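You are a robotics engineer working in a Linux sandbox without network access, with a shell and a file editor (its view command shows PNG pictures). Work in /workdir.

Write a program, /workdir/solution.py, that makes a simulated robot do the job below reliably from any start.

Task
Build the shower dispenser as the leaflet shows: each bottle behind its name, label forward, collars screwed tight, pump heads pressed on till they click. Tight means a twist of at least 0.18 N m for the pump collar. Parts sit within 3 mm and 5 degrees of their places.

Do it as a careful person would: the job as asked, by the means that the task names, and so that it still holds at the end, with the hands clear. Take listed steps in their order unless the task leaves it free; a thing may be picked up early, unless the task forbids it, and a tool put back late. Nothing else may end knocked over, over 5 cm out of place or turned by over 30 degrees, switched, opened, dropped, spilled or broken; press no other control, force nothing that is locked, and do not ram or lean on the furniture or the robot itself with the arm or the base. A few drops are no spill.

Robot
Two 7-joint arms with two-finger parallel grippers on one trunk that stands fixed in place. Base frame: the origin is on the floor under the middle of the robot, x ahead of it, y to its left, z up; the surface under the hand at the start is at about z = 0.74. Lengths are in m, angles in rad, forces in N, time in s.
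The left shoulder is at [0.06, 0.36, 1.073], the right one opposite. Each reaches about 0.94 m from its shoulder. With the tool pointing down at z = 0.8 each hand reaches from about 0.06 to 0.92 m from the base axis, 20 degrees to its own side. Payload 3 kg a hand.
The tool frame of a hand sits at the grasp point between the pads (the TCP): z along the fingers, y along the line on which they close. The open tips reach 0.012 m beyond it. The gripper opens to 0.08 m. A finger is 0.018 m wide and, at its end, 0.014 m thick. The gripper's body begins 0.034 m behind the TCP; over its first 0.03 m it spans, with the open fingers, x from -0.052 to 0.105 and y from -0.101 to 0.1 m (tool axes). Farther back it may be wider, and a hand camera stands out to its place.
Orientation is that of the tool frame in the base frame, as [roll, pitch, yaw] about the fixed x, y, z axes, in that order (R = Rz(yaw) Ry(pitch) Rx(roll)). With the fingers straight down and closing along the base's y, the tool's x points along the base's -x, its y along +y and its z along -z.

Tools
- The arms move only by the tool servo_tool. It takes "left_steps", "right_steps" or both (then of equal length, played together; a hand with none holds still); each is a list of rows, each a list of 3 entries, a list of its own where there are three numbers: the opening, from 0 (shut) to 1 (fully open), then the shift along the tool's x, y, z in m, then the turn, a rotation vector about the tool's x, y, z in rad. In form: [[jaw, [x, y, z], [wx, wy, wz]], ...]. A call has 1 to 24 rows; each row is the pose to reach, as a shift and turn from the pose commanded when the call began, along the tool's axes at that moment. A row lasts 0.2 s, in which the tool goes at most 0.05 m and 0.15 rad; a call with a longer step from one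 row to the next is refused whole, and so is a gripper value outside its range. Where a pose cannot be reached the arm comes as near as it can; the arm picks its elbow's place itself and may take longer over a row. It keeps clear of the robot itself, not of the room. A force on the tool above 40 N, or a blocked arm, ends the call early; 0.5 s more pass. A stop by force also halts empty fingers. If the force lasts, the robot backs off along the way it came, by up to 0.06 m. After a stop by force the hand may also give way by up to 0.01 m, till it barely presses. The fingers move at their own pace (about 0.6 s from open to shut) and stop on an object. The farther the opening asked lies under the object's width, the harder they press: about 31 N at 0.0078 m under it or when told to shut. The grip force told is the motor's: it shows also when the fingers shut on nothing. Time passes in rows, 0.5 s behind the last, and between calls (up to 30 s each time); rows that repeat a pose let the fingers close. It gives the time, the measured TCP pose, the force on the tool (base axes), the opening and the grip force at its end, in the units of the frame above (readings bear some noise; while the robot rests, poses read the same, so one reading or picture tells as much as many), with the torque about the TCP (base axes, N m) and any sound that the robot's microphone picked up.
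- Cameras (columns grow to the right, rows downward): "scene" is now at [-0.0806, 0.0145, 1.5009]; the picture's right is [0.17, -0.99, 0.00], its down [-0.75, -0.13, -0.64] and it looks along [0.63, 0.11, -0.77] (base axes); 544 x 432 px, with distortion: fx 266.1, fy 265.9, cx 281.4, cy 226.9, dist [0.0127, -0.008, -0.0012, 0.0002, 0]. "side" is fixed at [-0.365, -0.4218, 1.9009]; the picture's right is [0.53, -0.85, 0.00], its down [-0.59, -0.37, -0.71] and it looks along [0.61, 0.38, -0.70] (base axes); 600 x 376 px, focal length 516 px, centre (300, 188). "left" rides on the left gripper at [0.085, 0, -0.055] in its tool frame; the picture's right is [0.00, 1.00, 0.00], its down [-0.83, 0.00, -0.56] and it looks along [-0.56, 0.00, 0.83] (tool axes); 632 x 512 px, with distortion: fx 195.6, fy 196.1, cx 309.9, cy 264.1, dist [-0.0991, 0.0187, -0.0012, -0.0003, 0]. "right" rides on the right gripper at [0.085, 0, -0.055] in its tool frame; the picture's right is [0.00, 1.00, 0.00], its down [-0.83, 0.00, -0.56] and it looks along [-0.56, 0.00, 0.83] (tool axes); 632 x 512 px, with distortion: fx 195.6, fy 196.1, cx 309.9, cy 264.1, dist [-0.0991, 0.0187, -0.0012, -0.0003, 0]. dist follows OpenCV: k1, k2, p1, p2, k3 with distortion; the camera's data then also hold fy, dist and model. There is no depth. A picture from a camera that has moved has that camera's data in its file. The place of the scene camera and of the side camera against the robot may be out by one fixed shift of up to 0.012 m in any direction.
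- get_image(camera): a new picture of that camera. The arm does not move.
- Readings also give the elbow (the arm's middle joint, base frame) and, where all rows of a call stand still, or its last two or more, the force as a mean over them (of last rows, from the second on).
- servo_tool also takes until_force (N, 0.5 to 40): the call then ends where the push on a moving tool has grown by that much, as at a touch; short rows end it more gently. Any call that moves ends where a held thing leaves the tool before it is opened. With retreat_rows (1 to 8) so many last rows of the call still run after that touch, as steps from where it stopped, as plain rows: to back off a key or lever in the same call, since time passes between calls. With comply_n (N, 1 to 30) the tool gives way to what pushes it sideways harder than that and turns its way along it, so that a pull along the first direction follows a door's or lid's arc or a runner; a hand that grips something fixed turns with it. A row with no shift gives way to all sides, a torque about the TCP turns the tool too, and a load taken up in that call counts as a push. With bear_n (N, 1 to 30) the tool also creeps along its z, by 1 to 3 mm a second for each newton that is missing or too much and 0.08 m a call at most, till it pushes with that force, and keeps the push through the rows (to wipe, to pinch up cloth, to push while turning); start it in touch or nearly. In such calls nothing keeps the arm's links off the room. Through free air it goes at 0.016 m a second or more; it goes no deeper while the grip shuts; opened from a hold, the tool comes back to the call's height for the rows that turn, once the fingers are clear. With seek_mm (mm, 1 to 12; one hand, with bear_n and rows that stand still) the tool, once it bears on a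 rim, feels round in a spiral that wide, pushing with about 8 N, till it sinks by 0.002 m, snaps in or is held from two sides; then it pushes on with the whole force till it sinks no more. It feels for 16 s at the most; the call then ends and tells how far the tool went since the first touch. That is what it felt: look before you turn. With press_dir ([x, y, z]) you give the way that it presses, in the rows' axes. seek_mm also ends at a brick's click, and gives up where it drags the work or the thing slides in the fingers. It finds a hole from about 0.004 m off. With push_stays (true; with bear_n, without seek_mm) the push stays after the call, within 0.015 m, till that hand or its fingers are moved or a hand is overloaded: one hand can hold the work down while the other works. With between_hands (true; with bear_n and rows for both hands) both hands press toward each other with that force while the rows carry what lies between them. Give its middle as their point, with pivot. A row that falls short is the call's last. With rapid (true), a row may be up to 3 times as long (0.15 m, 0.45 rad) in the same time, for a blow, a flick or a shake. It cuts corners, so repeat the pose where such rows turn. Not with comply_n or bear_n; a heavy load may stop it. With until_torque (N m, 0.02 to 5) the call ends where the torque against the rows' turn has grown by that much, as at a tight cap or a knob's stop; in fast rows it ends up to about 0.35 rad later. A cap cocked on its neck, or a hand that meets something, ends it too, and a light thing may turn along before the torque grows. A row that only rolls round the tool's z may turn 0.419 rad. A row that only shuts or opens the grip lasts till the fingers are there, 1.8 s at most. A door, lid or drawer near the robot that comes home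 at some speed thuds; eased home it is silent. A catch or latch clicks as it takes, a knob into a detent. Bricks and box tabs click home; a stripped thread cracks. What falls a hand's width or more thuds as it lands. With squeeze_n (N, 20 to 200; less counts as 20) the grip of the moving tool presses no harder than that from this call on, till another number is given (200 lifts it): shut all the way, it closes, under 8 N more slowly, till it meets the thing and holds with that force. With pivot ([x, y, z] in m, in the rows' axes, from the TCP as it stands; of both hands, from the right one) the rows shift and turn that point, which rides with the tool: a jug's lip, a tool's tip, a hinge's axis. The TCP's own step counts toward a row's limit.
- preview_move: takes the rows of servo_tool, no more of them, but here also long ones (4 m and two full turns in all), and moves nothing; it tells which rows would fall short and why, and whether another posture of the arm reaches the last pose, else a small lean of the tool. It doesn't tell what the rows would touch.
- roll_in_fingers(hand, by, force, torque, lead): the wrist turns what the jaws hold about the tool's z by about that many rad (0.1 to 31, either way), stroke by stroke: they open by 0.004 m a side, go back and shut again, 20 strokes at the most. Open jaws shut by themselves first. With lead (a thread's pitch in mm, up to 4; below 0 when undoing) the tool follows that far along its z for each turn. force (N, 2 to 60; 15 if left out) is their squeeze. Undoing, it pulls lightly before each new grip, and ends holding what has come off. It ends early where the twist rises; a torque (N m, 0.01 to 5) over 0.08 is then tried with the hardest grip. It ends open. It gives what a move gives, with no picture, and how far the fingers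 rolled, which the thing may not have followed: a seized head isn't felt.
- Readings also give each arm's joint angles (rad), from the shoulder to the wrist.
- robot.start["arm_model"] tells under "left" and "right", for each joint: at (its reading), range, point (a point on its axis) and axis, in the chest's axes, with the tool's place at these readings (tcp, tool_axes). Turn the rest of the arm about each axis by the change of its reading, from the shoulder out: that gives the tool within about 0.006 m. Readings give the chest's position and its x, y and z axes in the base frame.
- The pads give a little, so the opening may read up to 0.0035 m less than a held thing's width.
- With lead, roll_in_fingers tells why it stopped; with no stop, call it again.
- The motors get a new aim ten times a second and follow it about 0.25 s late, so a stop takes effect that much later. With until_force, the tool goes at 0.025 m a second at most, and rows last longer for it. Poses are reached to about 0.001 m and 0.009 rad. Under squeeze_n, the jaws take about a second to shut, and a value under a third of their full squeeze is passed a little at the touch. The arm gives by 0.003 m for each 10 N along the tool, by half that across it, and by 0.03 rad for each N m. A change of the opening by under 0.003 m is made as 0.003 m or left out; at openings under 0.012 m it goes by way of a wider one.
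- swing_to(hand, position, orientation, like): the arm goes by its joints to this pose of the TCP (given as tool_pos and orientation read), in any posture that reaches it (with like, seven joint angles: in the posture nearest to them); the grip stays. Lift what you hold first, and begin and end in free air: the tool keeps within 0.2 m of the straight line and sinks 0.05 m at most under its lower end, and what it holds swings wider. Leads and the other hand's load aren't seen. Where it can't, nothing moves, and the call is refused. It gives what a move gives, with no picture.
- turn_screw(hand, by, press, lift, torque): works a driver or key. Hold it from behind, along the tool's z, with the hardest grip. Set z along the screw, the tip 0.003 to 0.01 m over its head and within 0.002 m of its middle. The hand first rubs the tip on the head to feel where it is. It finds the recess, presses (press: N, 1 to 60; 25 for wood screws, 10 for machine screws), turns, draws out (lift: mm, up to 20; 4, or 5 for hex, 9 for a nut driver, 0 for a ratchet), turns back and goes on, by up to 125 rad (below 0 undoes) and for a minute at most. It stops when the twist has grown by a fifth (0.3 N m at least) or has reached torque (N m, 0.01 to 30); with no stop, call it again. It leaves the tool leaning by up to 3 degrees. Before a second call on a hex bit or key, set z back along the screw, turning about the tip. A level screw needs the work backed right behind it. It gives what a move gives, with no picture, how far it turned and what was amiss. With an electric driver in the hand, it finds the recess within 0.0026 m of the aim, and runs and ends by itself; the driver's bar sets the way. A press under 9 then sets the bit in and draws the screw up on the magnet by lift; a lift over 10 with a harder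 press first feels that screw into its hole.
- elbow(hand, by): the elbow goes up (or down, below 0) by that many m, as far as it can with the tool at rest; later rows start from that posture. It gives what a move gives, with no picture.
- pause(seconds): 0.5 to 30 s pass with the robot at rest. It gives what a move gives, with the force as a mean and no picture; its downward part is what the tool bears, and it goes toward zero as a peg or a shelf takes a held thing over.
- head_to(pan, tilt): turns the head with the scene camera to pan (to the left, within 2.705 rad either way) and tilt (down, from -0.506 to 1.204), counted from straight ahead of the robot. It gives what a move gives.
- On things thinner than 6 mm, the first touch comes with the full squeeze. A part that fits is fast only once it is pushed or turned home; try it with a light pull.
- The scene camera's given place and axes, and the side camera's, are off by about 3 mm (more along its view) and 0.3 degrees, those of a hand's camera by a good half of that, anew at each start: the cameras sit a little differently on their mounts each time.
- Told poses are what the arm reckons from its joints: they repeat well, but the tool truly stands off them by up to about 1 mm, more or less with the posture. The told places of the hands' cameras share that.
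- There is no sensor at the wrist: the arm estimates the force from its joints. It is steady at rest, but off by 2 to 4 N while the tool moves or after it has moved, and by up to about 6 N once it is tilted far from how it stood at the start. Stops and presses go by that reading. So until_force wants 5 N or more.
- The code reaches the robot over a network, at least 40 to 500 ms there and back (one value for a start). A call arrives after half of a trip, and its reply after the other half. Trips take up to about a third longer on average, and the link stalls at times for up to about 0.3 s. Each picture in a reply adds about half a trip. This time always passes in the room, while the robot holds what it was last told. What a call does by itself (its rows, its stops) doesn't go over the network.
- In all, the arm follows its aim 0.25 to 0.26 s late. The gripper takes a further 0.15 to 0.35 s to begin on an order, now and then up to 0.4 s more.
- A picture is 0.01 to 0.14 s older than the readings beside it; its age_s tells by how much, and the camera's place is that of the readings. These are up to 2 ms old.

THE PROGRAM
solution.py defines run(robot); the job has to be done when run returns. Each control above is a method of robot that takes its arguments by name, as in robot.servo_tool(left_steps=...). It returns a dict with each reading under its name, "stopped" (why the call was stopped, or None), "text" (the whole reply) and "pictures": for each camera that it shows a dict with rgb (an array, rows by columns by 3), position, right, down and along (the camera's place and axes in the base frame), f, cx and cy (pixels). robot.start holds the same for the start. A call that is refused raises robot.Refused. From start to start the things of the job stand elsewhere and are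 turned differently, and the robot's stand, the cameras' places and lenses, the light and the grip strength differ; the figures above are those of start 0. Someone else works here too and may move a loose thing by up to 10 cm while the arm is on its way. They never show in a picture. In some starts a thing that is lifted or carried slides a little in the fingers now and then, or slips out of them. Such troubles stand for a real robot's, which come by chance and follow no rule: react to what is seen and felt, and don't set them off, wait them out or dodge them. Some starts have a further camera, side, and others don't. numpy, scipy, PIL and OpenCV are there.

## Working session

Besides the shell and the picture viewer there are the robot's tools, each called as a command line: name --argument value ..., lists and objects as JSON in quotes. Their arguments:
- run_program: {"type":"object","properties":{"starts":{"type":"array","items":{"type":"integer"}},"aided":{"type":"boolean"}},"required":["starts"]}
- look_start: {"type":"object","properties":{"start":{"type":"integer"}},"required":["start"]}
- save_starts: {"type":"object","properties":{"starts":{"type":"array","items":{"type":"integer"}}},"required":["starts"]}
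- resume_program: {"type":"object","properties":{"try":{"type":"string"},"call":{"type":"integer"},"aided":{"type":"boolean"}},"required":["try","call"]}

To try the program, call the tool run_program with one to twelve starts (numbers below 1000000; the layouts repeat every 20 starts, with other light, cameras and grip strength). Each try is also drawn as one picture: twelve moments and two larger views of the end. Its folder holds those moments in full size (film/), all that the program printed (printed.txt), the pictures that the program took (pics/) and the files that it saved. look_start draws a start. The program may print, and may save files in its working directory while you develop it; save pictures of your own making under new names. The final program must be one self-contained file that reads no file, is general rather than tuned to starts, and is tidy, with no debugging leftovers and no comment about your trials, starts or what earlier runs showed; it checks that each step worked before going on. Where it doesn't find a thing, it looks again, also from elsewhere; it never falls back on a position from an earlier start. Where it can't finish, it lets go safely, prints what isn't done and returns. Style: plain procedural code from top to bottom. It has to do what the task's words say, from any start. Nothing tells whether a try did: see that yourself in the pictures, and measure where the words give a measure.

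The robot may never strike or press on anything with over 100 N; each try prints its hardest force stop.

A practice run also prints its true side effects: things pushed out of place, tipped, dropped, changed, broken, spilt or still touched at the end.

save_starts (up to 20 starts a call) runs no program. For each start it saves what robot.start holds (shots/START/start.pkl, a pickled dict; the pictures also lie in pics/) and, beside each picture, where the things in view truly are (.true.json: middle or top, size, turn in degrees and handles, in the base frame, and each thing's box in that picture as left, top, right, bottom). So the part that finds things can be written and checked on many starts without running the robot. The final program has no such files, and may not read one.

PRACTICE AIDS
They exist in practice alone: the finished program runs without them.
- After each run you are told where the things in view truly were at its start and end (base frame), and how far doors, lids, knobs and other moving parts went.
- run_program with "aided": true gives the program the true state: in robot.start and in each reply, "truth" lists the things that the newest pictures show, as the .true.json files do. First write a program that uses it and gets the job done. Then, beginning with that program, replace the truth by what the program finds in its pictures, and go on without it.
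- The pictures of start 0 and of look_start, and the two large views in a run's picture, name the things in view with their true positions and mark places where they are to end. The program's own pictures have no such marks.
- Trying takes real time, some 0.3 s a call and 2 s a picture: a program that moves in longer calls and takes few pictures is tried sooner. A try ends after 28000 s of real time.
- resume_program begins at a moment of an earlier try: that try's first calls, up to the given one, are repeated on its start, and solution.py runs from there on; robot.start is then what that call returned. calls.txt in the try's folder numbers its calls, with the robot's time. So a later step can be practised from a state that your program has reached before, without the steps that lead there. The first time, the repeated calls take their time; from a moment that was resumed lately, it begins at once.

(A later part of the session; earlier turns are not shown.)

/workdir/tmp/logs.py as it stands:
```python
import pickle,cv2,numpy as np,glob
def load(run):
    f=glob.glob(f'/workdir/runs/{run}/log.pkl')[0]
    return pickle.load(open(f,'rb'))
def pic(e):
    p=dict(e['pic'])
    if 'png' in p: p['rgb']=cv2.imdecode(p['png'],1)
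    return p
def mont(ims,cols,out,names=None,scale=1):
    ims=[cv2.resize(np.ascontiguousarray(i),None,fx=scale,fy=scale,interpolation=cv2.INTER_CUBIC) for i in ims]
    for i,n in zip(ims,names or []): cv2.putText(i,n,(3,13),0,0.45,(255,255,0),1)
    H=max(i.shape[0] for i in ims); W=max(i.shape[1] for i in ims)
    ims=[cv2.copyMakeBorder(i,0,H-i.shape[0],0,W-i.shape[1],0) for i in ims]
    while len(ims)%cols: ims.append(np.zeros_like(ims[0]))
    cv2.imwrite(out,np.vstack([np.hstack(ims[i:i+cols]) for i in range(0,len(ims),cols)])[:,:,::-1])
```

run_program --starts '[1045,1046,1047,1048,1049,1050,1051,1052,1053,1054]'

```text
start 1045: the program ran to its end; ended at 875 s after 521 calls; force stops 0; side effects: none; picture: runs/058_start1045/film.png
truly, at the start (base frame, m): locking bar middle [0.47, 0.05, 0.764], turned -90.0 degrees; square shampoo bottle middle [0.57, 0.3, 0.81], turned -90.0 degrees; dispenser pump middle [0.67, -0.13, 0.808], turned -90.0 degrees; square conditioner bottle middle [0.658, 0.238, 0.81], turned 87.0 degrees; dispenser pump middle [0.67, -0.19, 0.808], turned -90.0 degrees; square shower gel bottle middle [0.665, 0.316, 0.81], turned 37.0 degrees; dispenser pump middle [0.67, -0.25, 0.808], turned -90.0 degrees; pump collar middle [0.581, -0.107, 0.759], turned -55.0 degrees; pump head middle [0.486, -0.125, 0.761], turned -90.0 degrees; pump collar middle [0.58, -0.191, 0.759], turned -90.0 degrees; pump head middle [0.486, -0.191, 0.761], turned -90.0 degrees; pump collar middle [0.595, -0.246, 0.759], turned -169.0 degrees; pump head middle [0.486, -0.257, 0.761], turned -90.0 degrees; letter box lock of flat 5 middle [0.612, -0.56, 1.115], turned to 0.0 degrees (shut 0.0, open 90.0); letter box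 lock of flat 7 middle [0.612, -0.56, 0.99], turned to 0.0 degrees (shut 0.0, open 90.0); letter box door of flat 6 middle [0.442, -0.546, 1.132], turned to 0.0 degrees (shut 0.0, open 88.0)
truly, at the end (base frame, m): locking bar middle [0.611, 0.05, 0.858], turned -90.0 degrees; square shampoo bottle middle [0.612, 0.119, 0.817], turned -90.0 degrees; dispenser pump middle [0.612, 0.119, 0.851], turned -90.0 degrees; square conditioner bottle middle [0.612, 0.051, 0.817], turned -90.0 degrees; dispenser pump middle [0.611, 0.051, 0.851], turned -90.0 degrees; square shower gel bottle middle [0.612, -0.017, 0.817], turned -90.0 degrees; dispenser pump middle [0.612, -0.016, 0.851], turned -89.0 degrees; pump collar middle [0.612, -0.017, 0.873], turned -42.0 degrees; pump head middle [0.603, 0.05, 0.904], turned -89.0 degrees; pump collar middle [0.612, 0.119, 0.873], turned -32.0 degrees; pump head middle [0.603, 0.119, 0.904], turned -89.0 degrees; pump collar middle [0.612, 0.051, 0.873], turned -179.0 degrees; pump head middle [0.604, -0.017, 0.904], turned -89.0 degrees; letter flap of flat 8 middle [0.442, -0.546, 1.04], turned to -0.0 degrees (shut 0.0, open 80.0); letter box door of flat 8 middle [0.442, -0.546, 1.007], turned to 0.0 degrees (shut 0.0, open 88.0); letter box door of flat 6 middle [0.442, -0.546, 1.132], turned to 0.0 degrees (shut 0.0, open 88.0)
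truly, parts that move: letter box lock of flat 5 turns from 0 (shut) to 90 (open) degrees: 0 at the start, 0 to 0 on the way, 0 at the end; letter box lock of flat 7 turns from 0 (shut) to 90 (open) degrees: 0 at the start, 0 to 0 on the way, 0 at the end; letter box door of flat 6 turns from 0 (shut) to 88 (open) degrees: 0 at the start, 0 to 0 on the way, 0 at the end; letter flap of flat 7 turns from 0 (shut) to 80 (open) degrees: -0 at the start, -0 to -0 on the way, -0 at the end; letter flap of flat 8 turns from 0 (shut) to 80 (open) degrees: -0 at the start, -0 to -0 on the way, -0 at the end; letter box door of flat 8 turns from 0 (shut) to 88 (open) degrees: 0 at the start, 0 to 0 on the way, 0 at the end; letter box door of flat 7 turns from 0 (shut) to 88 (open) degrees: 0 at the start, 0 to 0 on the way, 0 at the end
The dispenser is built.

start 1046: the program ran to its end; ended at 824 s after 506 calls; force stops 0; side effects: none; picture: runs/058_start1046/film.png
truly, at the start (base frame, m): locking bar middle [0.47, 0.05, 0.764], turned -90.0 degrees; square shampoo bottle middle [0.57, 0.281, 0.81], turned 150.0 degrees; dispenser pump middle [0.67, -0.13, 0.808], turned -90.0 degrees; square conditioner bottle middle [0.67, 0.23, 0.81], turned -90.0 degrees; dispenser pump middle [0.67, -0.19, 0.808], turned -90.0 degrees; square shower gel bottle middle [0.675, 0.333, 0.81], turned 125.0 degrees; dispenser pump middle [0.67, -0.25, 0.808], turned -90.0 degrees; pump collar middle [0.58, -0.125, 0.759], turned -90.0 degrees; pump head middle [0.486, -0.125, 0.761], turned -90.0 degrees; pump collar middle [0.58, -0.191, 0.759], turned -90.0 degrees; pump head middle [0.486, -0.191, 0.761], turned -90.0 degrees; pump collar middle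 [0.594, -0.259, 0.759], turned 91.0 degrees; pump head middle [0.479, -0.262, 0.761], turned -155.0 degrees; dispenser caddy middle [0.61, 0.05, 0.817], turned -90.0 degrees; grey work board middle [0.58, 0.05, 0.786], turned -90.0 degrees; letter box lock of flat 5 middle [0.612, -0.56, 1.115], turned to 0.0 degrees (shut 0.0, open 90.0)
truly, at the end (base frame, m): locking bar middle [0.61, 0.05, 0.858], turned -90.0 degrees; square shampoo bottle middle [0.611, 0.119, 0.817], turned -90.0 degrees; dispenser pump middle [0.611, 0.12, 0.851], turned -89.0 degrees; square conditioner bottle middle [0.611, 0.051, 0.817], turned -90.0 degrees; dispenser pump middle [0.61, 0.051, 0.851], turned -85.0 degrees; square shower gel bottle middle [0.611, -0.017, 0.817], turned -90.0 degrees; dispenser pump middle [0.61, -0.017, 0.851], turned -70.0 degrees; pump collar middle [0.611, -0.017, 0.873], turned -91.0 degrees; pump head middle [0.602, 0.051, 0.904], turned -89.0 degrees; pump collar middle [0.611, 0.051, 0.873], turned -102.0 degrees; pump head middle [0.602, 0.12, 0.904], turned -90.0 degrees; pump collar middle [0.611, 0.119, 0.873], turned 103.0 degrees; pump head middle [0.602, -0.017, 0.904], turned -89.0 degrees; letter flap of flat 8 middle [0.442, -0.546, 1.04], turned to -0.0 degrees (shut 0.0, open 80.0); letter box door of flat 8 middle [0.442, -0.546, 1.007], turned to 0.0 degrees (shut 0.0, open 88.0); letter box door of flat 6 middle [0.442, -0.546, 1.132], turned to 0.0 degrees (shut 0.0, open 88.0)
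truly, parts that move: letter box lock of flat 5 turns from 0 (shut) to 90 (open) degrees: 0 at the start, 0 to 0 on the way, 0 at the end; letter flap of flat 8 turns from 0 (shut) to 80 (open) degrees: -0 at the start, -0 to -0 on the way, -0 at the end; letter box lock of flat 7 turns from 0 (shut) to 90 (open) degrees: 0 at the start, 0 to 0 on the way, 0 at the end; letter flap of flat 7 turns from 0 (shut) to 80 (open) degrees: -0 at the start, -0 to -0 on the way, -0 at the end; letter box door of flat 8 turns from 0 (shut) to 88 (open) degrees: 0 at the start, 0 to 0 on the way, 0 at the end; letter box door of flat 6 turns from 0 (shut) to 88 (open) degrees: 0 at the start, 0 to 0 on the way, 0 at the end; letter box door of flat 7 turns from 0 (shut) to 88 (open) degrees: 0 at the start, 0 to 0 on the way, 0 at the end
The dispenser is built.

start 1047: the program ran to its end; ended at 849 s after 504 calls; force stops 0; side effects: none; picture: runs/058_start1047/film.png
truly, at the start (base frame, m): locking bar middle [0.52, 0.0, 0.764], turned -90.0 degrees; square shampoo bottle middle [0.62, 0.25, 0.81], turned -90.0 degrees; dispenser pump middle [0.72, -0.18, 0.808], turned -90.0 degrees; square conditioner bottle middle [0.72, 0.18, 0.81], turned -90.0 degrees; dispenser pump middle [0.72, -0.24, 0.808], turned -90.0 degrees; square shower gel bottle middle [0.709, 0.275, 0.81], turned 42.0 degrees; dispenser pump middle [0.72, -0.3, 0.808], turned -90.0 degrees; pump collar middle [0.63, -0.175, 0.759], turned -90.0 degrees; pump head middle [0.536, -0.175, 0.761], turned -90.0 degrees; pump collar middle [0.63, -0.241, 0.759], turned -90.0 degrees; pump head middle [0.536, -0.241, 0.761], turned -90.0 degrees; pump collar middle [0.63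, -0.307, 0.759], turned -90.0 degrees; pump head middle [0.537, -0.319, 0.761], turned 11.0 degrees; letter flap of flat 8 middle [0.492, -0.596, 1.04], turned to -0.0 degrees (shut 0.0, open 80.0); letter box door of flat 6 middle [0.492, -0.596, 1.132], turned to 0.0 degrees (shut 0.0, open 88.0); letter box lock of flat 6 middle [0.392, -0.61, 1.115], turned to 0.0 degrees (shut 0.0, open 90.0)
truly, at the end (base frame, m): locking bar middle [0.66, 0.0, 0.858], turned -90.0 degrees; square shampoo bottle middle [0.661, 0.069, 0.817], turned -90.0 degrees; dispenser pump middle [0.661, -0.067, 0.851], turned -91.0 degrees; square conditioner bottle middle [0.661, 0.001, 0.817], turned -90.0 degrees; dispenser pump middle [0.66, 0.069, 0.851], turned -90.0 degrees; square shower gel bottle middle [0.661, -0.067, 0.817], turned -90.0 degrees; dispenser pump middle [0.661, 0.001, 0.851], turned -83.0 degrees; pump collar middle [0.661, -0.067, 0.873], turned -81.0 degrees; pump head middle [0.653, 0.001, 0.904], turned -89.0 degrees; pump collar middle [0.661, 0.001, 0.873], turned -109.0 degrees; pump head middle [0.652, 0.069, 0.904], turned -90.0 degrees; pump collar middle [0.661, 0.069, 0.873], turned -93.0 degrees; pump head middle [0.653, -0.067, 0.904], turned -90.0 degrees; letter flap of flat 8 middle [0.492, -0.596, 1.04], turned to -0.0 degrees (shut 0.0, open 80.0); letter box door of flat 8 middle [0.492, -0.596, 1.007], turned to 0.0 degrees (shut 0.0, open 88.0); letter box door of flat 6 middle [0.492, -0.596, 1.132], turned to 0.0 degrees (shut 0.0, open 88.0)
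truly, parts that move: letter flap of flat 8 turns from 0 (shut) to 80 (open) degrees: -0 at the start, -0 to -0 on the way, -0 at the end; letter box door of flat 6 turns from 0 (shut) to 88 (open) degrees: 0 at the start, 0 to 0 on the way, 0 at the end; letter box lock of flat 6 turns from 0 (shut) to 90 (open) degrees: 0 at the start, 0 to 0 on the way, 0 at the end; letter box door of flat 8 turns from 0 (shut) to 88 (open) degrees: 0 at the start, 0 to 0 on the way, 0 at the end; letter box door of flat 7 turns from 0 (shut) to 88 (open) degrees: 0 at the start, 0 to 0 on the way, 0 at the end; letter box lock of flat 8 turns from 0 (shut) to 90 (open) degrees: 0 at the start, 0 to 0 on the way, 0 at the end
The dispenser is built.

start 1048: the program ran to its end; ended at 774 s after 486 calls; force stops 0; side effects: none; picture: runs/058_start1048/film.png
truly, at the start (base frame, m): locking bar middle [0.52, 0.0, 0.764], turned -90.0 degrees; square shampoo bottle middle [0.62, 0.25, 0.81], turned -90.0 degrees; dispenser pump middle [0.72, -0.18, 0.808], turned -90.0 degrees; square conditioner bottle middle [0.72, 0.18, 0.81], turned -90.0 degrees; dispenser pump middle [0.72, -0.24, 0.808], turned -90.0 degrees; square shower gel bottle middle [0.737, 0.309, 0.81], turned -176.0 degrees; dispenser pump middle [0.72, -0.3, 0.808], turned -90.0 degrees; pump collar middle [0.63, -0.175, 0.759], turned -90.0 degrees; pump head middle [0.554, -0.151, 0.761], turned 123.0 degrees; pump collar middle [0.63, -0.241, 0.759], turned -90.0 degrees; pump head middle [0.536, -0.241, 0.761], turned -90.0 degrees; pump collar middle [0.63, -0.307, 0.759], turned -90.0 degrees; pump head middle [0.536, -0.307, 0.761], turned -90.0 degrees; letter box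 lock of flat 7 middle [0.662, -0.61, 0.99], turned to 0.0 degrees (shut 0.0, open 90.0); letter box door of flat 8 middle [0.492, -0.596, 1.007], turned to 0.0 degrees (shut 0.0, open 88.0); letter flap of flat 8 middle [0.492, -0.596, 1.04], turned to -0.0 degrees (shut 0.0, open 80.0)
truly, at the end (base frame, m): locking bar middle [0.66, 0.0, 0.858], turned -90.0 degrees; square shampoo bottle middle [0.661, 0.069, 0.817], turned -90.0 degrees; dispenser pump middle [0.661, -0.068, 0.851], turned -91.0 degrees; square conditioner bottle middle [0.661, 0.001, 0.817], turned -90.0 degrees; dispenser pump middle [0.661, 0.069, 0.851], turned -90.0 degrees; square shower gel bottle middle [0.661, -0.068, 0.817], turned -90.0 degrees; dispenser pump middle [0.66, 0.001, 0.851], turned -87.0 degrees; pump collar middle [0.661, -0.068, 0.873], turned -78.0 degrees; pump head middle [0.652, -0.067, 0.904], turned -91.0 degrees; pump collar middle [0.661, 0.001, 0.873], turned -96.0 degrees; pump head middle [0.652, 0.001, 0.904], turned -90.0 degrees; pump collar middle [0.661, 0.069, 0.873], turned -102.0 degrees; pump head middle [0.652, 0.069, 0.904], turned -90.0 degrees; letter flap of flat 8 middle [0.492, -0.596, 1.04], turned to -0.0 degrees (shut 0.0, open 80.0); letter box door of flat 8 middle [0.492, -0.596, 1.007], turned to 0.0 degrees (shut 0.0, open 88.0); letter box door of flat 6 middle [0.492, -0.596, 1.132], turned to 0.0 degrees (shut 0.0, open 88.0)
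truly, parts that move: letter box lock of flat 7 turns from 0 (shut) to 90 (open) degrees: 0 at the start, 0 to 0 on the way, 0 at the end; letter box door of flat 8 turns from 0 (shut) to 88 (open) degrees: 0 at the start, 0 to 0 on the way, 0 at the end; letter flap of flat 8 turns from 0 (shut) to 80 (open) degrees: -0 at the start, -0 to -0 on the way, -0 at the end; letter box door of flat 6 turns from 0 (shut) to 88 (open) degrees: 0 at the start, 0 to 0 on the way, 0 at the end; letter box door of flat 7 turns from 0 (shut) to 88 (open) degrees: 0 at the start, 0 to 0 on the way, 0 at the end; letter flap of flat 7 turns from 0 (shut) to 80 (open) degrees: -0 at the start, -0 to -0 on the way, -0 at the end; letter box door of flat 5 turns from 0 (shut) to 88 (open) degrees: 0 at the start, 0 to 0 on the way, 0 at the end
The dispenser is built.

start 1049: the program ran to its end; ended at 779 s after 499 calls; force stops 0; side effects: none; picture: runs/058_start1049/film.png
truly, at the start (base frame, m): locking bar middle [0.42, -0.05, 0.764], turned -90.0 degrees; square shampoo bottle middle [0.52, 0.2, 0.81], turned -90.0 degrees; dispenser pump middle [0.62, -0.23, 0.808], turned -90.0 degrees; square conditioner bottle middle [0.62, 0.13, 0.81], turned -90.0 degrees; dispenser pump middle [0.62, -0.29, 0.808], turned -90.0 degrees; square shower gel bottle middle [0.606, 0.257, 0.81], turned -123.0 degrees; dispenser pump middle [0.62, -0.35, 0.808], turned -90.0 degrees; pump collar middle [0.53, -0.225, 0.759], turned -90.0 degrees; pump head middle [0.462, -0.229, 0.761], turned 6.0 degrees; pump collar middle [0.521, -0.306, 0.759], turned 14.0 degrees; pump head middle [0.461, -0.282, 0.761], turned 176.0 degrees; pump collar middle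 [0.53, -0.357, 0.759], turned -90.0 degrees; pump head middle [0.436, -0.357, 0.761], turned -90.0 degrees; letter flap of flat 8 middle [0.392, -0.646, 1.04], turned to -0.0 degrees (shut 0.0, open 80.0); letter box door of flat 6 middle [0.392, -0.646, 1.132], turned to 0.0 degrees (shut 0.0, open 88.0); letter box door of flat 8 middle [0.392, -0.646, 1.007], turned to 0.0 degrees (shut 0.0, open 88.0)
truly, at the end (base frame, m): locking bar middle [0.56, -0.05, 0.858], turned -90.0 degrees; square shampoo bottle middle [0.561, 0.019, 0.817], turned -90.0 degrees; dispenser pump middle [0.56, -0.118, 0.851], turned -95.0 degrees; square conditioner bottle middle [0.561, -0.049, 0.817], turned -90.0 degrees; dispenser pump middle [0.561, 0.018, 0.851], turned -90.0 degrees; square shower gel bottle middle [0.561, -0.118, 0.817], turned -90.0 degrees; dispenser pump middle [0.561, -0.05, 0.851], turned -91.0 degrees; pump collar middle [0.561, 0.019, 0.873], turned -82.0 degrees; pump head middle [0.552, -0.05, 0.904], turned -90.0 degrees; pump collar middle [0.561, -0.118, 0.873], turned 12.0 degrees; pump head middle [0.551, -0.118, 0.904], turned -88.0 degrees; pump collar middle [0.561, -0.049, 0.873], turned -100.0 degrees; pump head middle [0.553, 0.018, 0.904], turned -90.0 degrees; letter flap of flat 8 middle [0.392, -0.646, 1.04], turned to -0.0 degrees (shut 0.0, open 80.0); letter box door of flat 8 middle [0.392, -0.646, 1.007], turned to 0.0 degrees (shut 0.0, open 88.0); letter box door of flat 6 middle [0.392, -0.646, 1.132], turned to 0.0 degrees (shut 0.0, open 88.0)
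truly, parts that move: letter flap of flat 8 turns from 0 (shut) to 80 (open) degrees: -0 at the start, -0 to -0 on the way, -0 at the end; letter box door of flat 6 turns from 0 (shut) to 88 (open) degrees: 0 at the start, 0 to 0 on the way, 0 at the end; letter box door of flat 8 turns from 0 (shut) to 88 (open) degrees: 0 at the start, 0 to 0 on the way, 0 at the end; letter box lock of flat 7 turns from 0 (shut) to 90 (open) degrees: 0 at the start, 0 to 0 on the way, 0 at the end; letter flap of flat 7 turns from 0 (shut) to 80 (open) degrees: -0 at the start, -0 to -0 on the way, -0 at the end; letter box door of flat 7 turns from 0 (shut) to 88 (open) degrees: 0 at the start, 0 to 0 on the way, 0 at the end
The dispenser is built.

start 1050: the program ran to its end; ended at 928 s after 516 calls; force stops 0; side effects: none; picture: runs/058_start1050/film.png
truly, at the start (base frame, m): locking bar middle [0.52, 0.15, 0.764], turned -90.0 degrees; square shampoo bottle middle [0.62, 0.4, 0.81], turned -90.0 degrees; dispenser pump middle [0.72, -0.03, 0.808], turned -90.0 degrees; square conditioner bottle middle [0.731, 0.328, 0.81], turned 77.0 degrees; dispenser pump middle [0.72, -0.09, 0.808], turned -90.0 degrees; square shower gel bottle middle [0.72, 0.44, 0.81], turned -90.0 degrees; dispenser pump middle [0.72, -0.15, 0.808], turned -90.0 degrees; pump collar middle [0.63, -0.025, 0.759], turned -90.0 degrees; pump head middle [0.536, -0.025, 0.761], turned -90.0 degrees; pump collar middle [0.63, -0.091, 0.759], turned -90.0 degrees; pump head middle [0.565, -0.108, 0.761], turned 97.0 degrees; pump collar middle [0.641, -0.172, 0.759], turned -120.0 degrees; pump head middle [0.54, -0.167, 0.761], turned -94.0 degrees; letter box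 lock of flat 5 middle [0.662, -0.46, 1.115], turned to 0.0 degrees (shut 0.0, open 90.0); letter box door of flat 6 middle [0.492, -0.446, 1.132], turned to 0.0 degrees (shut 0.0, open 88.0); letter flap of flat 8 middle [0.492, -0.446, 1.04], turned to -0.0 degrees (shut 0.0, open 80.0)
truly, at the end (base frame, m): locking bar middle [0.66, 0.15, 0.858], turned -90.0 degrees; square shampoo bottle middle [0.661, 0.218, 0.817], turned -90.0 degrees; dispenser pump middle [0.661, 0.219, 0.851], turned -36.0 degrees; square conditioner bottle middle [0.661, 0.15, 0.817], turned -90.0 degrees; dispenser pump middle [0.66, 0.15, 0.851], turned -35.0 degrees; square shower gel bottle middle [0.661, 0.083, 0.817], turned -90.0 degrees; dispenser pump middle [0.66, 0.083, 0.851], turned -26.0 degrees; pump collar middle [0.661, 0.218, 0.873], turned -84.0 degrees; pump head middle [0.653, 0.218, 0.904], turned -89.0 degrees; pump collar middle [0.661, 0.083, 0.873], turned -44.0 degrees; pump head middle [0.651, 0.083, 0.904], turned -90.0 degrees; pump collar middle [0.661, 0.15, 0.873], turned -123.0 degrees; pump head middle [0.652, 0.15, 0.904], turned -90.0 degrees; letter flap of flat 8 middle [0.492, -0.446, 1.04], turned to -0.0 degrees (shut 0.0, open 80.0); letter box door of flat 8 middle [0.492, -0.446, 1.007], turned to 0.0 degrees (shut 0.0, open 88.0); letter box door of flat 6 middle [0.492, -0.446, 1.132], turned to 0.0 degrees (shut 0.0, open 88.0)
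truly, parts that move: letter box lock of flat 5 turns from 0 (shut) to 90 (open) degrees: 0 at the start, 0 to 0 on the way, 0 at the end; letter box door of flat 6 turns from 0 (shut) to 88 (open) degrees: 0 at the start, 0 to 0 on the way, 0 at the end; letter flap of flat 8 turns from 0 (shut) to 80 (open) degrees: -0 at the start, -0 to -0 on the way, -0 at the end; letter box lock of flat 7 turns from 0 (shut) to 90 (open) degrees: 0 at the start, 0 to 0 on the way, 0 at the end; letter flap of flat 7 turns from 0 (shut) to 80 (open) degrees: -0 at the start, -0 to -0 on the way, -0 at the end; letter box door of flat 8 turns from 0 (shut) to 88 (open) degrees: 0 at the start, 0 to 0 on the way, 0 at the end; letter box door of flat 7 turns from 0 (shut) to 88 (open) degrees: 0 at the start, 0 to 0 on the way, 0 at the end
The dispenser is built.

start 1051: the program ran to its end; ended at 824 s after 532 calls; force stops 0; side effects: none; picture: runs/058_start1051/film.png
truly, at the start (base frame, m): locking bar middle [0.52, 0.1, 0.764], turned -90.0 degrees; square shampoo bottle middle [0.624, 0.316, 0.81], turned -69.0 degrees; dispenser pump middle [0.72, -0.08, 0.808], turned -90.0 degrees; square conditioner bottle middle [0.701, 0.282, 0.81], turned -113.0 degrees; dispenser pump middle [0.72, -0.14, 0.808], turned -90.0 degrees; square shower gel bottle middle [0.706, 0.368, 0.81], turned -146.0 degrees; dispenser pump middle [0.72, -0.2, 0.808], turned -90.0 degrees; pump collar middle [0.63, -0.075, 0.759], turned -90.0 degrees; pump head middle [0.536, -0.075, 0.761], turned -90.0 degrees; pump collar middle [0.63, -0.141, 0.759], turned -90.0 degrees; pump head middle [0.536, -0.141, 0.761], turned -90.0 degrees; pump collar middle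 [0.63, -0.207, 0.759], turned -90.0 degrees; pump head middle [0.536, -0.207, 0.761], turned -90.0 degrees; letter box lock of flat 5 middle [0.662, -0.51, 1.115], turned to 0.0 degrees (shut 0.0, open 90.0); letter flap of flat 8 middle [0.492, -0.496, 1.04], turned to -0.0 degrees (shut 0.0, open 80.0); letter box door of flat 6 middle [0.492, -0.496, 1.132], turned to 0.0 degrees (shut 0.0, open 88.0)
truly, at the end (base frame, m): locking bar middle [0.66, 0.1, 0.858], turned -90.0 degrees; square shampoo bottle middle [0.661, 0.169, 0.817], turned -90.0 degrees; dispenser pump middle [0.66, 0.168, 0.851], turned -91.0 degrees; square conditioner bottle middle [0.661, 0.101, 0.817], turned -90.0 degrees; dispenser pump middle [0.661, 0.101, 0.851], turned -91.0 degrees; square shower gel bottle middle [0.661, 0.033, 0.817], turned -91.0 degrees; dispenser pump middle [0.661, 0.032, 0.851], turned -40.0 degrees; pump collar middle [0.661, 0.169, 0.873], turned -65.0 degrees; pump head middle [0.652, 0.1, 0.904], turned -90.0 degrees; pump collar middle [0.661, 0.033, 0.873], turned -82.0 degrees; pump head middle [0.651, 0.169, 0.904], turned -91.0 degrees; pump collar middle [0.661, 0.101, 0.873], turned -107.0 degrees; pump head middle [0.652, 0.032, 0.904], turned -90.0 degrees; letter flap of flat 8 middle [0.492, -0.496, 1.04], turned to -0.0 degrees (shut 0.0, open 80.0); letter box door of flat 8 middle [0.492, -0.496, 1.007], turned to 0.0 degrees (shut 0.0, open 88.0); letter box door of flat 6 middle [0.492, -0.496, 1.132], turned to 0.0 degrees (shut 0.0, open 88.0)
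truly, parts that move: letter box lock of flat 5 turns from 0 (shut) to 90 (open) degrees: 0 at the start, 0 to 0 on the way, 0 at the end; letter flap of flat 8 turns from 0 (shut) to 80 (open) degrees: -0 at the start, -0 to -0 on the way, -0 at the end; letter box door of flat 6 turns from 0 (shut) to 88 (open) degrees: 0 at the start, 0 to 0 on the way, 0 at the end; letter box lock of flat 7 turns from 0 (shut) to 90 (open) degrees: 0 at the start, 0 to 0 on the way, 0 at the end; letter flap of flat 7 turns from 0 (shut) to 80 (open) degrees: -0 at the start, -0 to -0 on the way, -0 at the end; letter box door of flat 8 turns from 0 (shut) to 88 (open) degrees: 0 at the start, 0 to 0 on the way, 0 at the end; letter box door of flat 7 turns from 0 (shut) to 88 (open) degrees: 0 at the start, 0 to 0 on the way, 0 at the end; letter box lock of flat 8 turns from 0 (shut) to 90 (open) degrees: 0 at the start, 0 to 0 on the way, 0 at the end
The dispenser is built.

start 1052: the program ran to its end; ended at 798 s after 481 calls; force stops 0; side effects: none; picture: runs/058_start1052/film.png
truly, at the start (base frame, m): locking bar middle [0.47, 0.05, 0.764], turned -90.0 degrees; square shampoo bottle middle [0.57, 0.3, 0.81], turned -90.0 degrees; dispenser pump middle [0.67, -0.13, 0.808], turned -90.0 degrees; square conditioner bottle middle [0.67, 0.23, 0.81], turned -90.0 degrees; dispenser pump middle [0.67, -0.19, 0.808], turned -90.0 degrees; square shower gel bottle middle [0.67, 0.34, 0.81], turned -90.0 degrees; dispenser pump middle [0.67, -0.25, 0.808], turned -90.0 degrees; pump collar middle [0.58, -0.125, 0.759], turned -90.0 degrees; pump head middle [0.486, -0.125, 0.761], turned -90.0 degrees; pump collar middle [0.593, -0.185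, 0.759], turned -156.0 degrees; pump head middle [0.498, -0.171, 0.761], turned -124.0 degrees; pump collar middle [0.58, -0.257, 0.759], turned -90.0 degrees; pump head middle [0.486, -0.257, 0.761], turned -90.0 degrees; dispenser caddy middle [0.61, 0.05, 0.817], turned -90.0 degrees; letter box door of flat 7 middle [0.712, -0.546, 1.007], turned to 0.0 degrees (shut 0.0, open 88.0); letter flap of flat 7 middle [0.712, -0.546, 1.04], turned to -0.0 degrees (shut 0.0, open 80.0)
truly, at the end (base frame, m): locking bar middle [0.61, 0.05, 0.858], turned -90.0 degrees; square shampoo bottle middle [0.611, 0.119, 0.817], turned -90.0 degrees; dispenser pump middle [0.611, 0.12, 0.851], turned -89.0 degrees; square conditioner bottle middle [0.611, 0.051, 0.817], turned -90.0 degrees; dispenser pump middle [0.611, 0.051, 0.851], turned -88.0 degrees; square shower gel bottle middle [0.611, -0.017, 0.817], turned -90.0 degrees; dispenser pump middle [0.61, -0.017, 0.851], turned -93.0 degrees; pump collar middle [0.611, -0.017, 0.873], turned -82.0 degrees; pump head middle [0.601, -0.017, 0.904], turned -90.0 degrees; pump collar middle [0.611, 0.051, 0.873], turned -156.0 degrees; pump head middle [0.603, 0.051, 0.904], turned -90.0 degrees; pump collar middle [0.611, 0.119, 0.873], turned -78.0 degrees; pump head middle [0.603, 0.12, 0.904], turned -90.0 degrees; letter flap of flat 8 middle [0.442, -0.546, 1.04], turned to -0.0 degrees (shut 0.0, open 80.0); letter box door of flat 8 middle [0.442, -0.546, 1.007], turned to 0.0 degrees (shut 0.0, open 88.0); letter box door of flat 6 middle [0.442, -0.546, 1.132], turned to 0.0 degrees (shut 0.0, open 88.0)
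truly, parts that move: letter box door of flat 7 turns from 0 (shut) to 88 (open) degrees: 0 at the start, 0 to 0 on the way, 0 at the end; letter flap of flat 7 turns from 0 (shut) to 80 (open) degrees: -0 at the start, -0 to -0 on the way, -0 at the end; letter box lock of flat 7 turns from 0 (shut) to 90 (open) degrees: 0 at the start, 0 to 0 on the way, 0 at the end; letter flap of flat 8 turns from 0 (shut) to 80 (open) degrees: -0 at the start, -0 to -0 on the way, -0 at the end; letter box door of flat 8 turns from 0 (shut) to 88 (open) degrees: 0 at the start, 0 to 0 on the way, 0 at the end; letter box door of flat 6 turns from 0 (shut) to 88 (open) degrees: 0 at the start, 0 to 0 on the way, 0 at the end
The dispenser is built.

start 1053: the program ran to its end; ended at 819 s after 499 calls; force stops 0; side effects: none; picture: runs/058_start1053/film.png
truly, at the start (base frame, m): locking bar middle [0.57, 0.05, 0.764], turned -90.0 degrees; square shampoo bottle middle [0.67, 0.3, 0.81], turned -90.0 degrees; dispenser pump middle [0.77, -0.13, 0.808], turned -90.0 degrees; square conditioner bottle middle [0.77, 0.23, 0.81], turned -90.0 degrees; dispenser pump middle [0.77, -0.19, 0.808], turned -90.0 degrees; square shower gel bottle middle [0.758, 0.331, 0.81], turned 162.0 degrees; dispenser pump middle [0.77, -0.25, 0.808], turned -90.0 degrees; pump collar middle [0.68, -0.125, 0.759], turned -90.0 degrees; pump head middle [0.615, -0.102, 0.761], turned 139.0 degrees; pump collar middle [0.68, -0.191, 0.759], turned -90.0 degrees; pump head middle [0.586, -0.191, 0.761], turned -90.0 degrees; pump collar middle [0.693, -0.272, 0.759], turned -60.0 degrees; pump head middle [0.586, -0.257, 0.761], turned -90.0 degrees; letter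 flap of flat 8 middle [0.542, -0.546, 1.04], turned to -0.0 degrees (shut 0.0, open 80.0); letter box door of flat 8 middle [0.542, -0.546, 1.007], turned to 0.0 degrees (shut 0.0, open 88.0); letter box door of flat 6 middle [0.542, -0.546, 1.132], turned to 0.0 degrees (shut 0.0, open 88.0)
truly, at the end (base frame, m): locking bar middle [0.71, 0.05, 0.858], turned -90.0 degrees; square shampoo bottle middle [0.711, 0.118, 0.817], turned -90.0 degrees; dispenser pump middle [0.711, -0.017, 0.851], turned -88.0 degrees; square conditioner bottle middle [0.711, 0.051, 0.817], turned -90.0 degrees; dispenser pump middle [0.711, 0.118, 0.851], turned -81.0 degrees; square shower gel bottle middle [0.711, -0.017, 0.817], turned -91.0 degrees; dispenser pump middle [0.711, 0.051, 0.851], turned -91.0 degrees; pump collar middle [0.711, -0.017, 0.873], turned -90.0 degrees; pump head middle [0.702, -0.017, 0.904], turned -89.0 degrees; pump collar middle [0.711, 0.051, 0.873], turned -97.0 degrees; pump head middle [0.702, 0.051, 0.904], turned -89.0 degrees; pump collar middle [0.711, 0.118, 0.873], turned -51.0 degrees; pump head middle [0.702, 0.118, 0.904], turned -88.0 degrees; letter flap of flat 8 middle [0.542, -0.546, 1.04], turned to -0.0 degrees (shut 0.0, open 80.0); letter box door of flat 8 middle [0.542, -0.546, 1.007], turned to 0.0 degrees (shut 0.0, open 88.0); letter box door of flat 6 middle [0.542, -0.546, 1.132], turned to 0.0 degrees (shut 0.0, open 88.0)
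truly, parts that move: letter flap of flat 8 turns from 0 (shut) to 80 (open) degrees: -0 at the start, -0 to -0 on the way, -0 at the end; letter box door of flat 8 turns from 0 (shut) to 88 (open) degrees: 0 at the start, 0 to 0 on the way, 0 at the end; letter box door of flat 6 turns from 0 (shut) to 88 (open) degrees: 0 at the start, 0 to 0 on the way, 0 at the end; letter box door of flat 7 turns from 0 (shut) to 88 (open) degrees: 0 at the start, 0 to 0 on the way, 0 at the end; letter flap of flat 7 turns from 0 (shut) to 80 (open) degrees: -0 at the start, -0 to -0 on the way, -0 at the end; letter box door of flat 5 turns from 0 (shut) to 88 (open) degrees: 0 at the start, 0 to 0 on the way, 0 at the end
The dispenser is built.

start 1054: the program ran to its end; ended at 900 s after 536 calls; force stops 0; side effects: none; picture: runs/058_start1054/film.png
truly, at the start (base frame, m): locking bar middle [0.47, 0.05, 0.764], turned -90.0 degrees; square shampoo bottle middle [0.56, 0.296, 0.81], turned 127.0 degrees; dispenser pump middle [0.67, -0.13, 0.808], turned -90.0 degrees; square conditioner bottle middle [0.67, 0.23, 0.81], turned -90.0 degrees; dispenser pump middle [0.67, -0.19, 0.808], turned -90.0 degrees; square shower gel bottle middle [0.67, 0.34, 0.81], turned -90.0 degrees; dispenser pump middle [0.67, -0.25, 0.808], turned -90.0 degrees; pump collar middle [0.575, -0.141, 0.759], turned 86.0 degrees; pump head middle [0.486, -0.125, 0.761], turned -90.0 degrees; pump collar middle [0.58, -0.191, 0.759], turned -90.0 degrees; pump head middle [0.515, -0.179, 0.761], turned 103.0 degrees; pump collar middle [0.575, -0.264, 0.759], turned -173.0 degrees; pump head middle [0.486, -0.257, 0.761], turned -90.0 degrees; letter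 box lock of flat 5 middle [0.612, -0.56, 1.115], turned to 0.0 degrees (shut 0.0, open 90.0); dispenser caddy middle [0.61, 0.05, 0.817], turned -90.0 degrees; letter box lock of flat 7 middle [0.612, -0.56, 0.99], turned to 0.0 degrees (shut 0.0, open 90.0)
truly, at the end (base frame, m): locking bar middle [0.611, 0.05, 0.858], turned -90.0 degrees; square shampoo bottle middle [0.611, 0.119, 0.817], turned -90.0 degrees; dispenser pump middle [0.611, 0.119, 0.851], turned -89.0 degrees; square conditioner bottle middle [0.611, 0.051, 0.817], turned -90.0 degrees; dispenser pump middle [0.611, 0.051, 0.851], turned -92.0 degrees; square shower gel bottle middle [0.611, -0.018, 0.817], turned -91.0 degrees; dispenser pump middle [0.61, -0.017, 0.851], turned -98.0 degrees; pump collar middle [0.611, -0.018, 0.873], turned 94.0 degrees; pump head middle [0.602, 0.051, 0.904], turned -90.0 degrees; pump collar middle [0.611, 0.051, 0.873], turned -16.0 degrees; pump head middle [0.602, -0.016, 0.904], turned -92.0 degrees; pump collar middle [0.611, 0.119, 0.873], turned -169.0 degrees; pump head middle [0.602, 0.119, 0.904], turned -90.0 degrees; letter flap of flat 8 middle [0.442, -0.546, 1.04], turned to -0.0 degrees (shut 0.0, open 80.0); letter box door of flat 8 middle [0.442, -0.546, 1.007], turned to 0.0 degrees (shut 0.0, open 88.0); letter box door of flat 6 middle [0.442, -0.546, 1.132], turned to 0.0 degrees (shut 0.0, open 88.0)
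truly, parts that move: letter box lock of flat 5 turns from 0 (shut) to 90 (open) degrees: 0 at the start, 0 to 0 on the way, 0 at the end; letter box lock of flat 7 turns from 0 (shut) to 90 (open) degrees: 0 at the start, 0 to 0 on the way, 0 at the end; letter flap of flat 7 turns from 0 (shut) to 80 (open) degrees: -0 at the start, -0 to -0 on the way, -0 at the end; letter flap of flat 8 turns from 0 (shut) to 80 (open) degrees: -0 at the start, -0 to -0 on the way, -0 at the end; letter box door of flat 8 turns from 0 (shut) to 88 (open) degrees: 0 at the start, 0 to 0 on the way, 0 at the end; letter box door of flat 6 turns from 0 (shut) to 88 (open) degrees: 0 at the start, 0 to 0 on the way, 0 at the end; letter box door of flat 7 turns from 0 (shut) to 88 (open) degrees: 0 at the start, 0 to 0 on the way, 0 at the end
The dispenser is built.
```

View /workdir/runs/058_start1054/film.png

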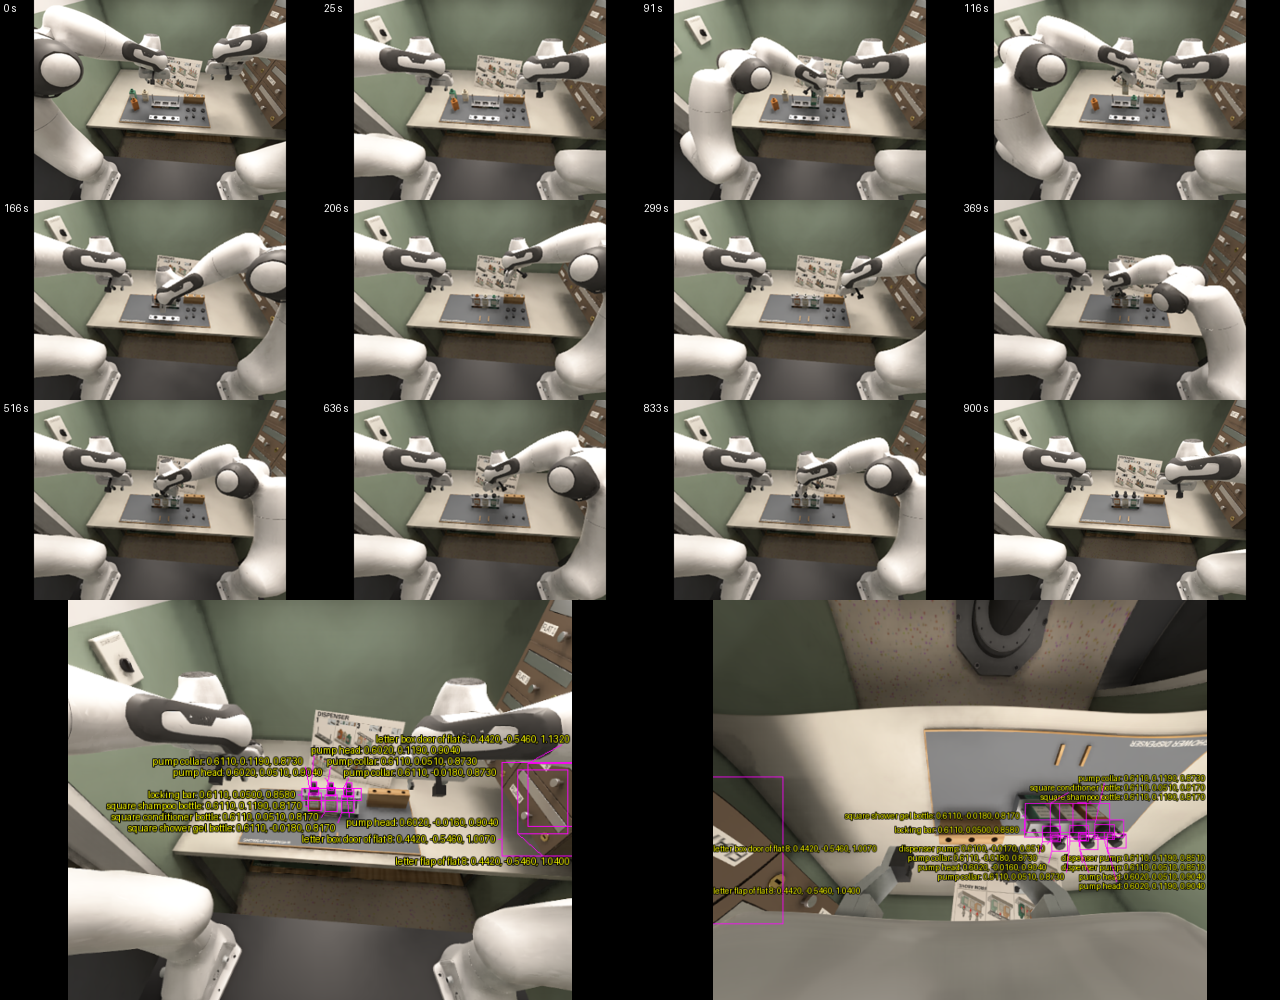

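```bash
cd /workdir; ls runs/058_start1054 runs/058_start1054/film; for d in runs/058_*; do echo $d $(ls $d/pics/*.png | wc -l) $(cat $d/printed.txt); done; ls runs/058_start1054/pics | head -8; cat tmp/pm.py; cat runs/058_start1054/pics/$(ls runs/058_start1054/pics | grep json | sed -n 30p)
```

```text
runs/058_start1054:
calls.txt
film
film.png
pics
printed.txt
solution.py

runs/058_start1054/film:
00_0s.png
01_25s.png
02_91s.png
03_116s.png
04_166s.png
05_206s.png
06_299s.png
07_369s.png
08_516s.png
09_636s.png
10_833s.png
11_900s.png
runs/058_start1045 92 The dispenser is built.
runs/058_start1046 87 The dispenser is built.
runs/058_start1047 87 The dispenser is built.
runs/058_start1048 86 The dispenser is built.
runs/058_start1049 86 The dispenser is built.
runs/058_start1050 89 The dispenser is built.
runs/058_start1051 93 The dispenser is built.
runs/058_start1052 85 The dispenser is built.
runs/058_start1053 86 The dispenser is built.
runs/058_start1054 85 The dispenser is built.
000_left.json
000_left.png
000_right.json
000_right.png
000_scene.json
000_scene.png
002_left.json
002_left.png
"""pm.py RUN from to : montage of the program's pictures between two calls"""
import sys,glob,cv2,os
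sys.path.insert(0,'/workdir/tmp')
from logs import mont
def pictures(run):
    calls=[int(l.split()[0]) for l in open(f'/workdir/runs/{run}/calls.txt') if 'get_image' in l]
    pics=[f for f in sorted(glob.glob(f'/workdir/runs/{run}/pics/*.png'),key=lambda f:int(os.path.basename(f).split('_')[0])) if '/000_' not in f]
    assert len(calls)==len(pics),(len(calls),len(pics))
    return list(zip(calls,pics))
if __name__=='__main__':
    run,a,b=sys.argv[1],int(sys.argv[2]),int(sys.argv[3])
    P=[(c,f) for c,f in pictures(run) if a<=c<=b]
    mont([cv2.imread(f)[::-1,::-1,::-1][100:400,170:470] for c,f in P],4,'/workdir/tmp/m.png',[f'#{c} '+os.path.basename(f) for c,f in P],1.3)
{"position": [0.611, -0.036, 0.9493], "right": [-1.0, -0.0043, 0.0059], "down": [-0.0003, 0.8235, 0.5674], "along": [-0.0073, 0.5673, -0.8235], "f": 195.6, "cx": 309.9, "cy": 264.1, "fy": 196.1, "dist": [-0.0991, 0.0187, -0.0012, -0.0003, 0], "model": "radial", "age_s": 0.121}
```

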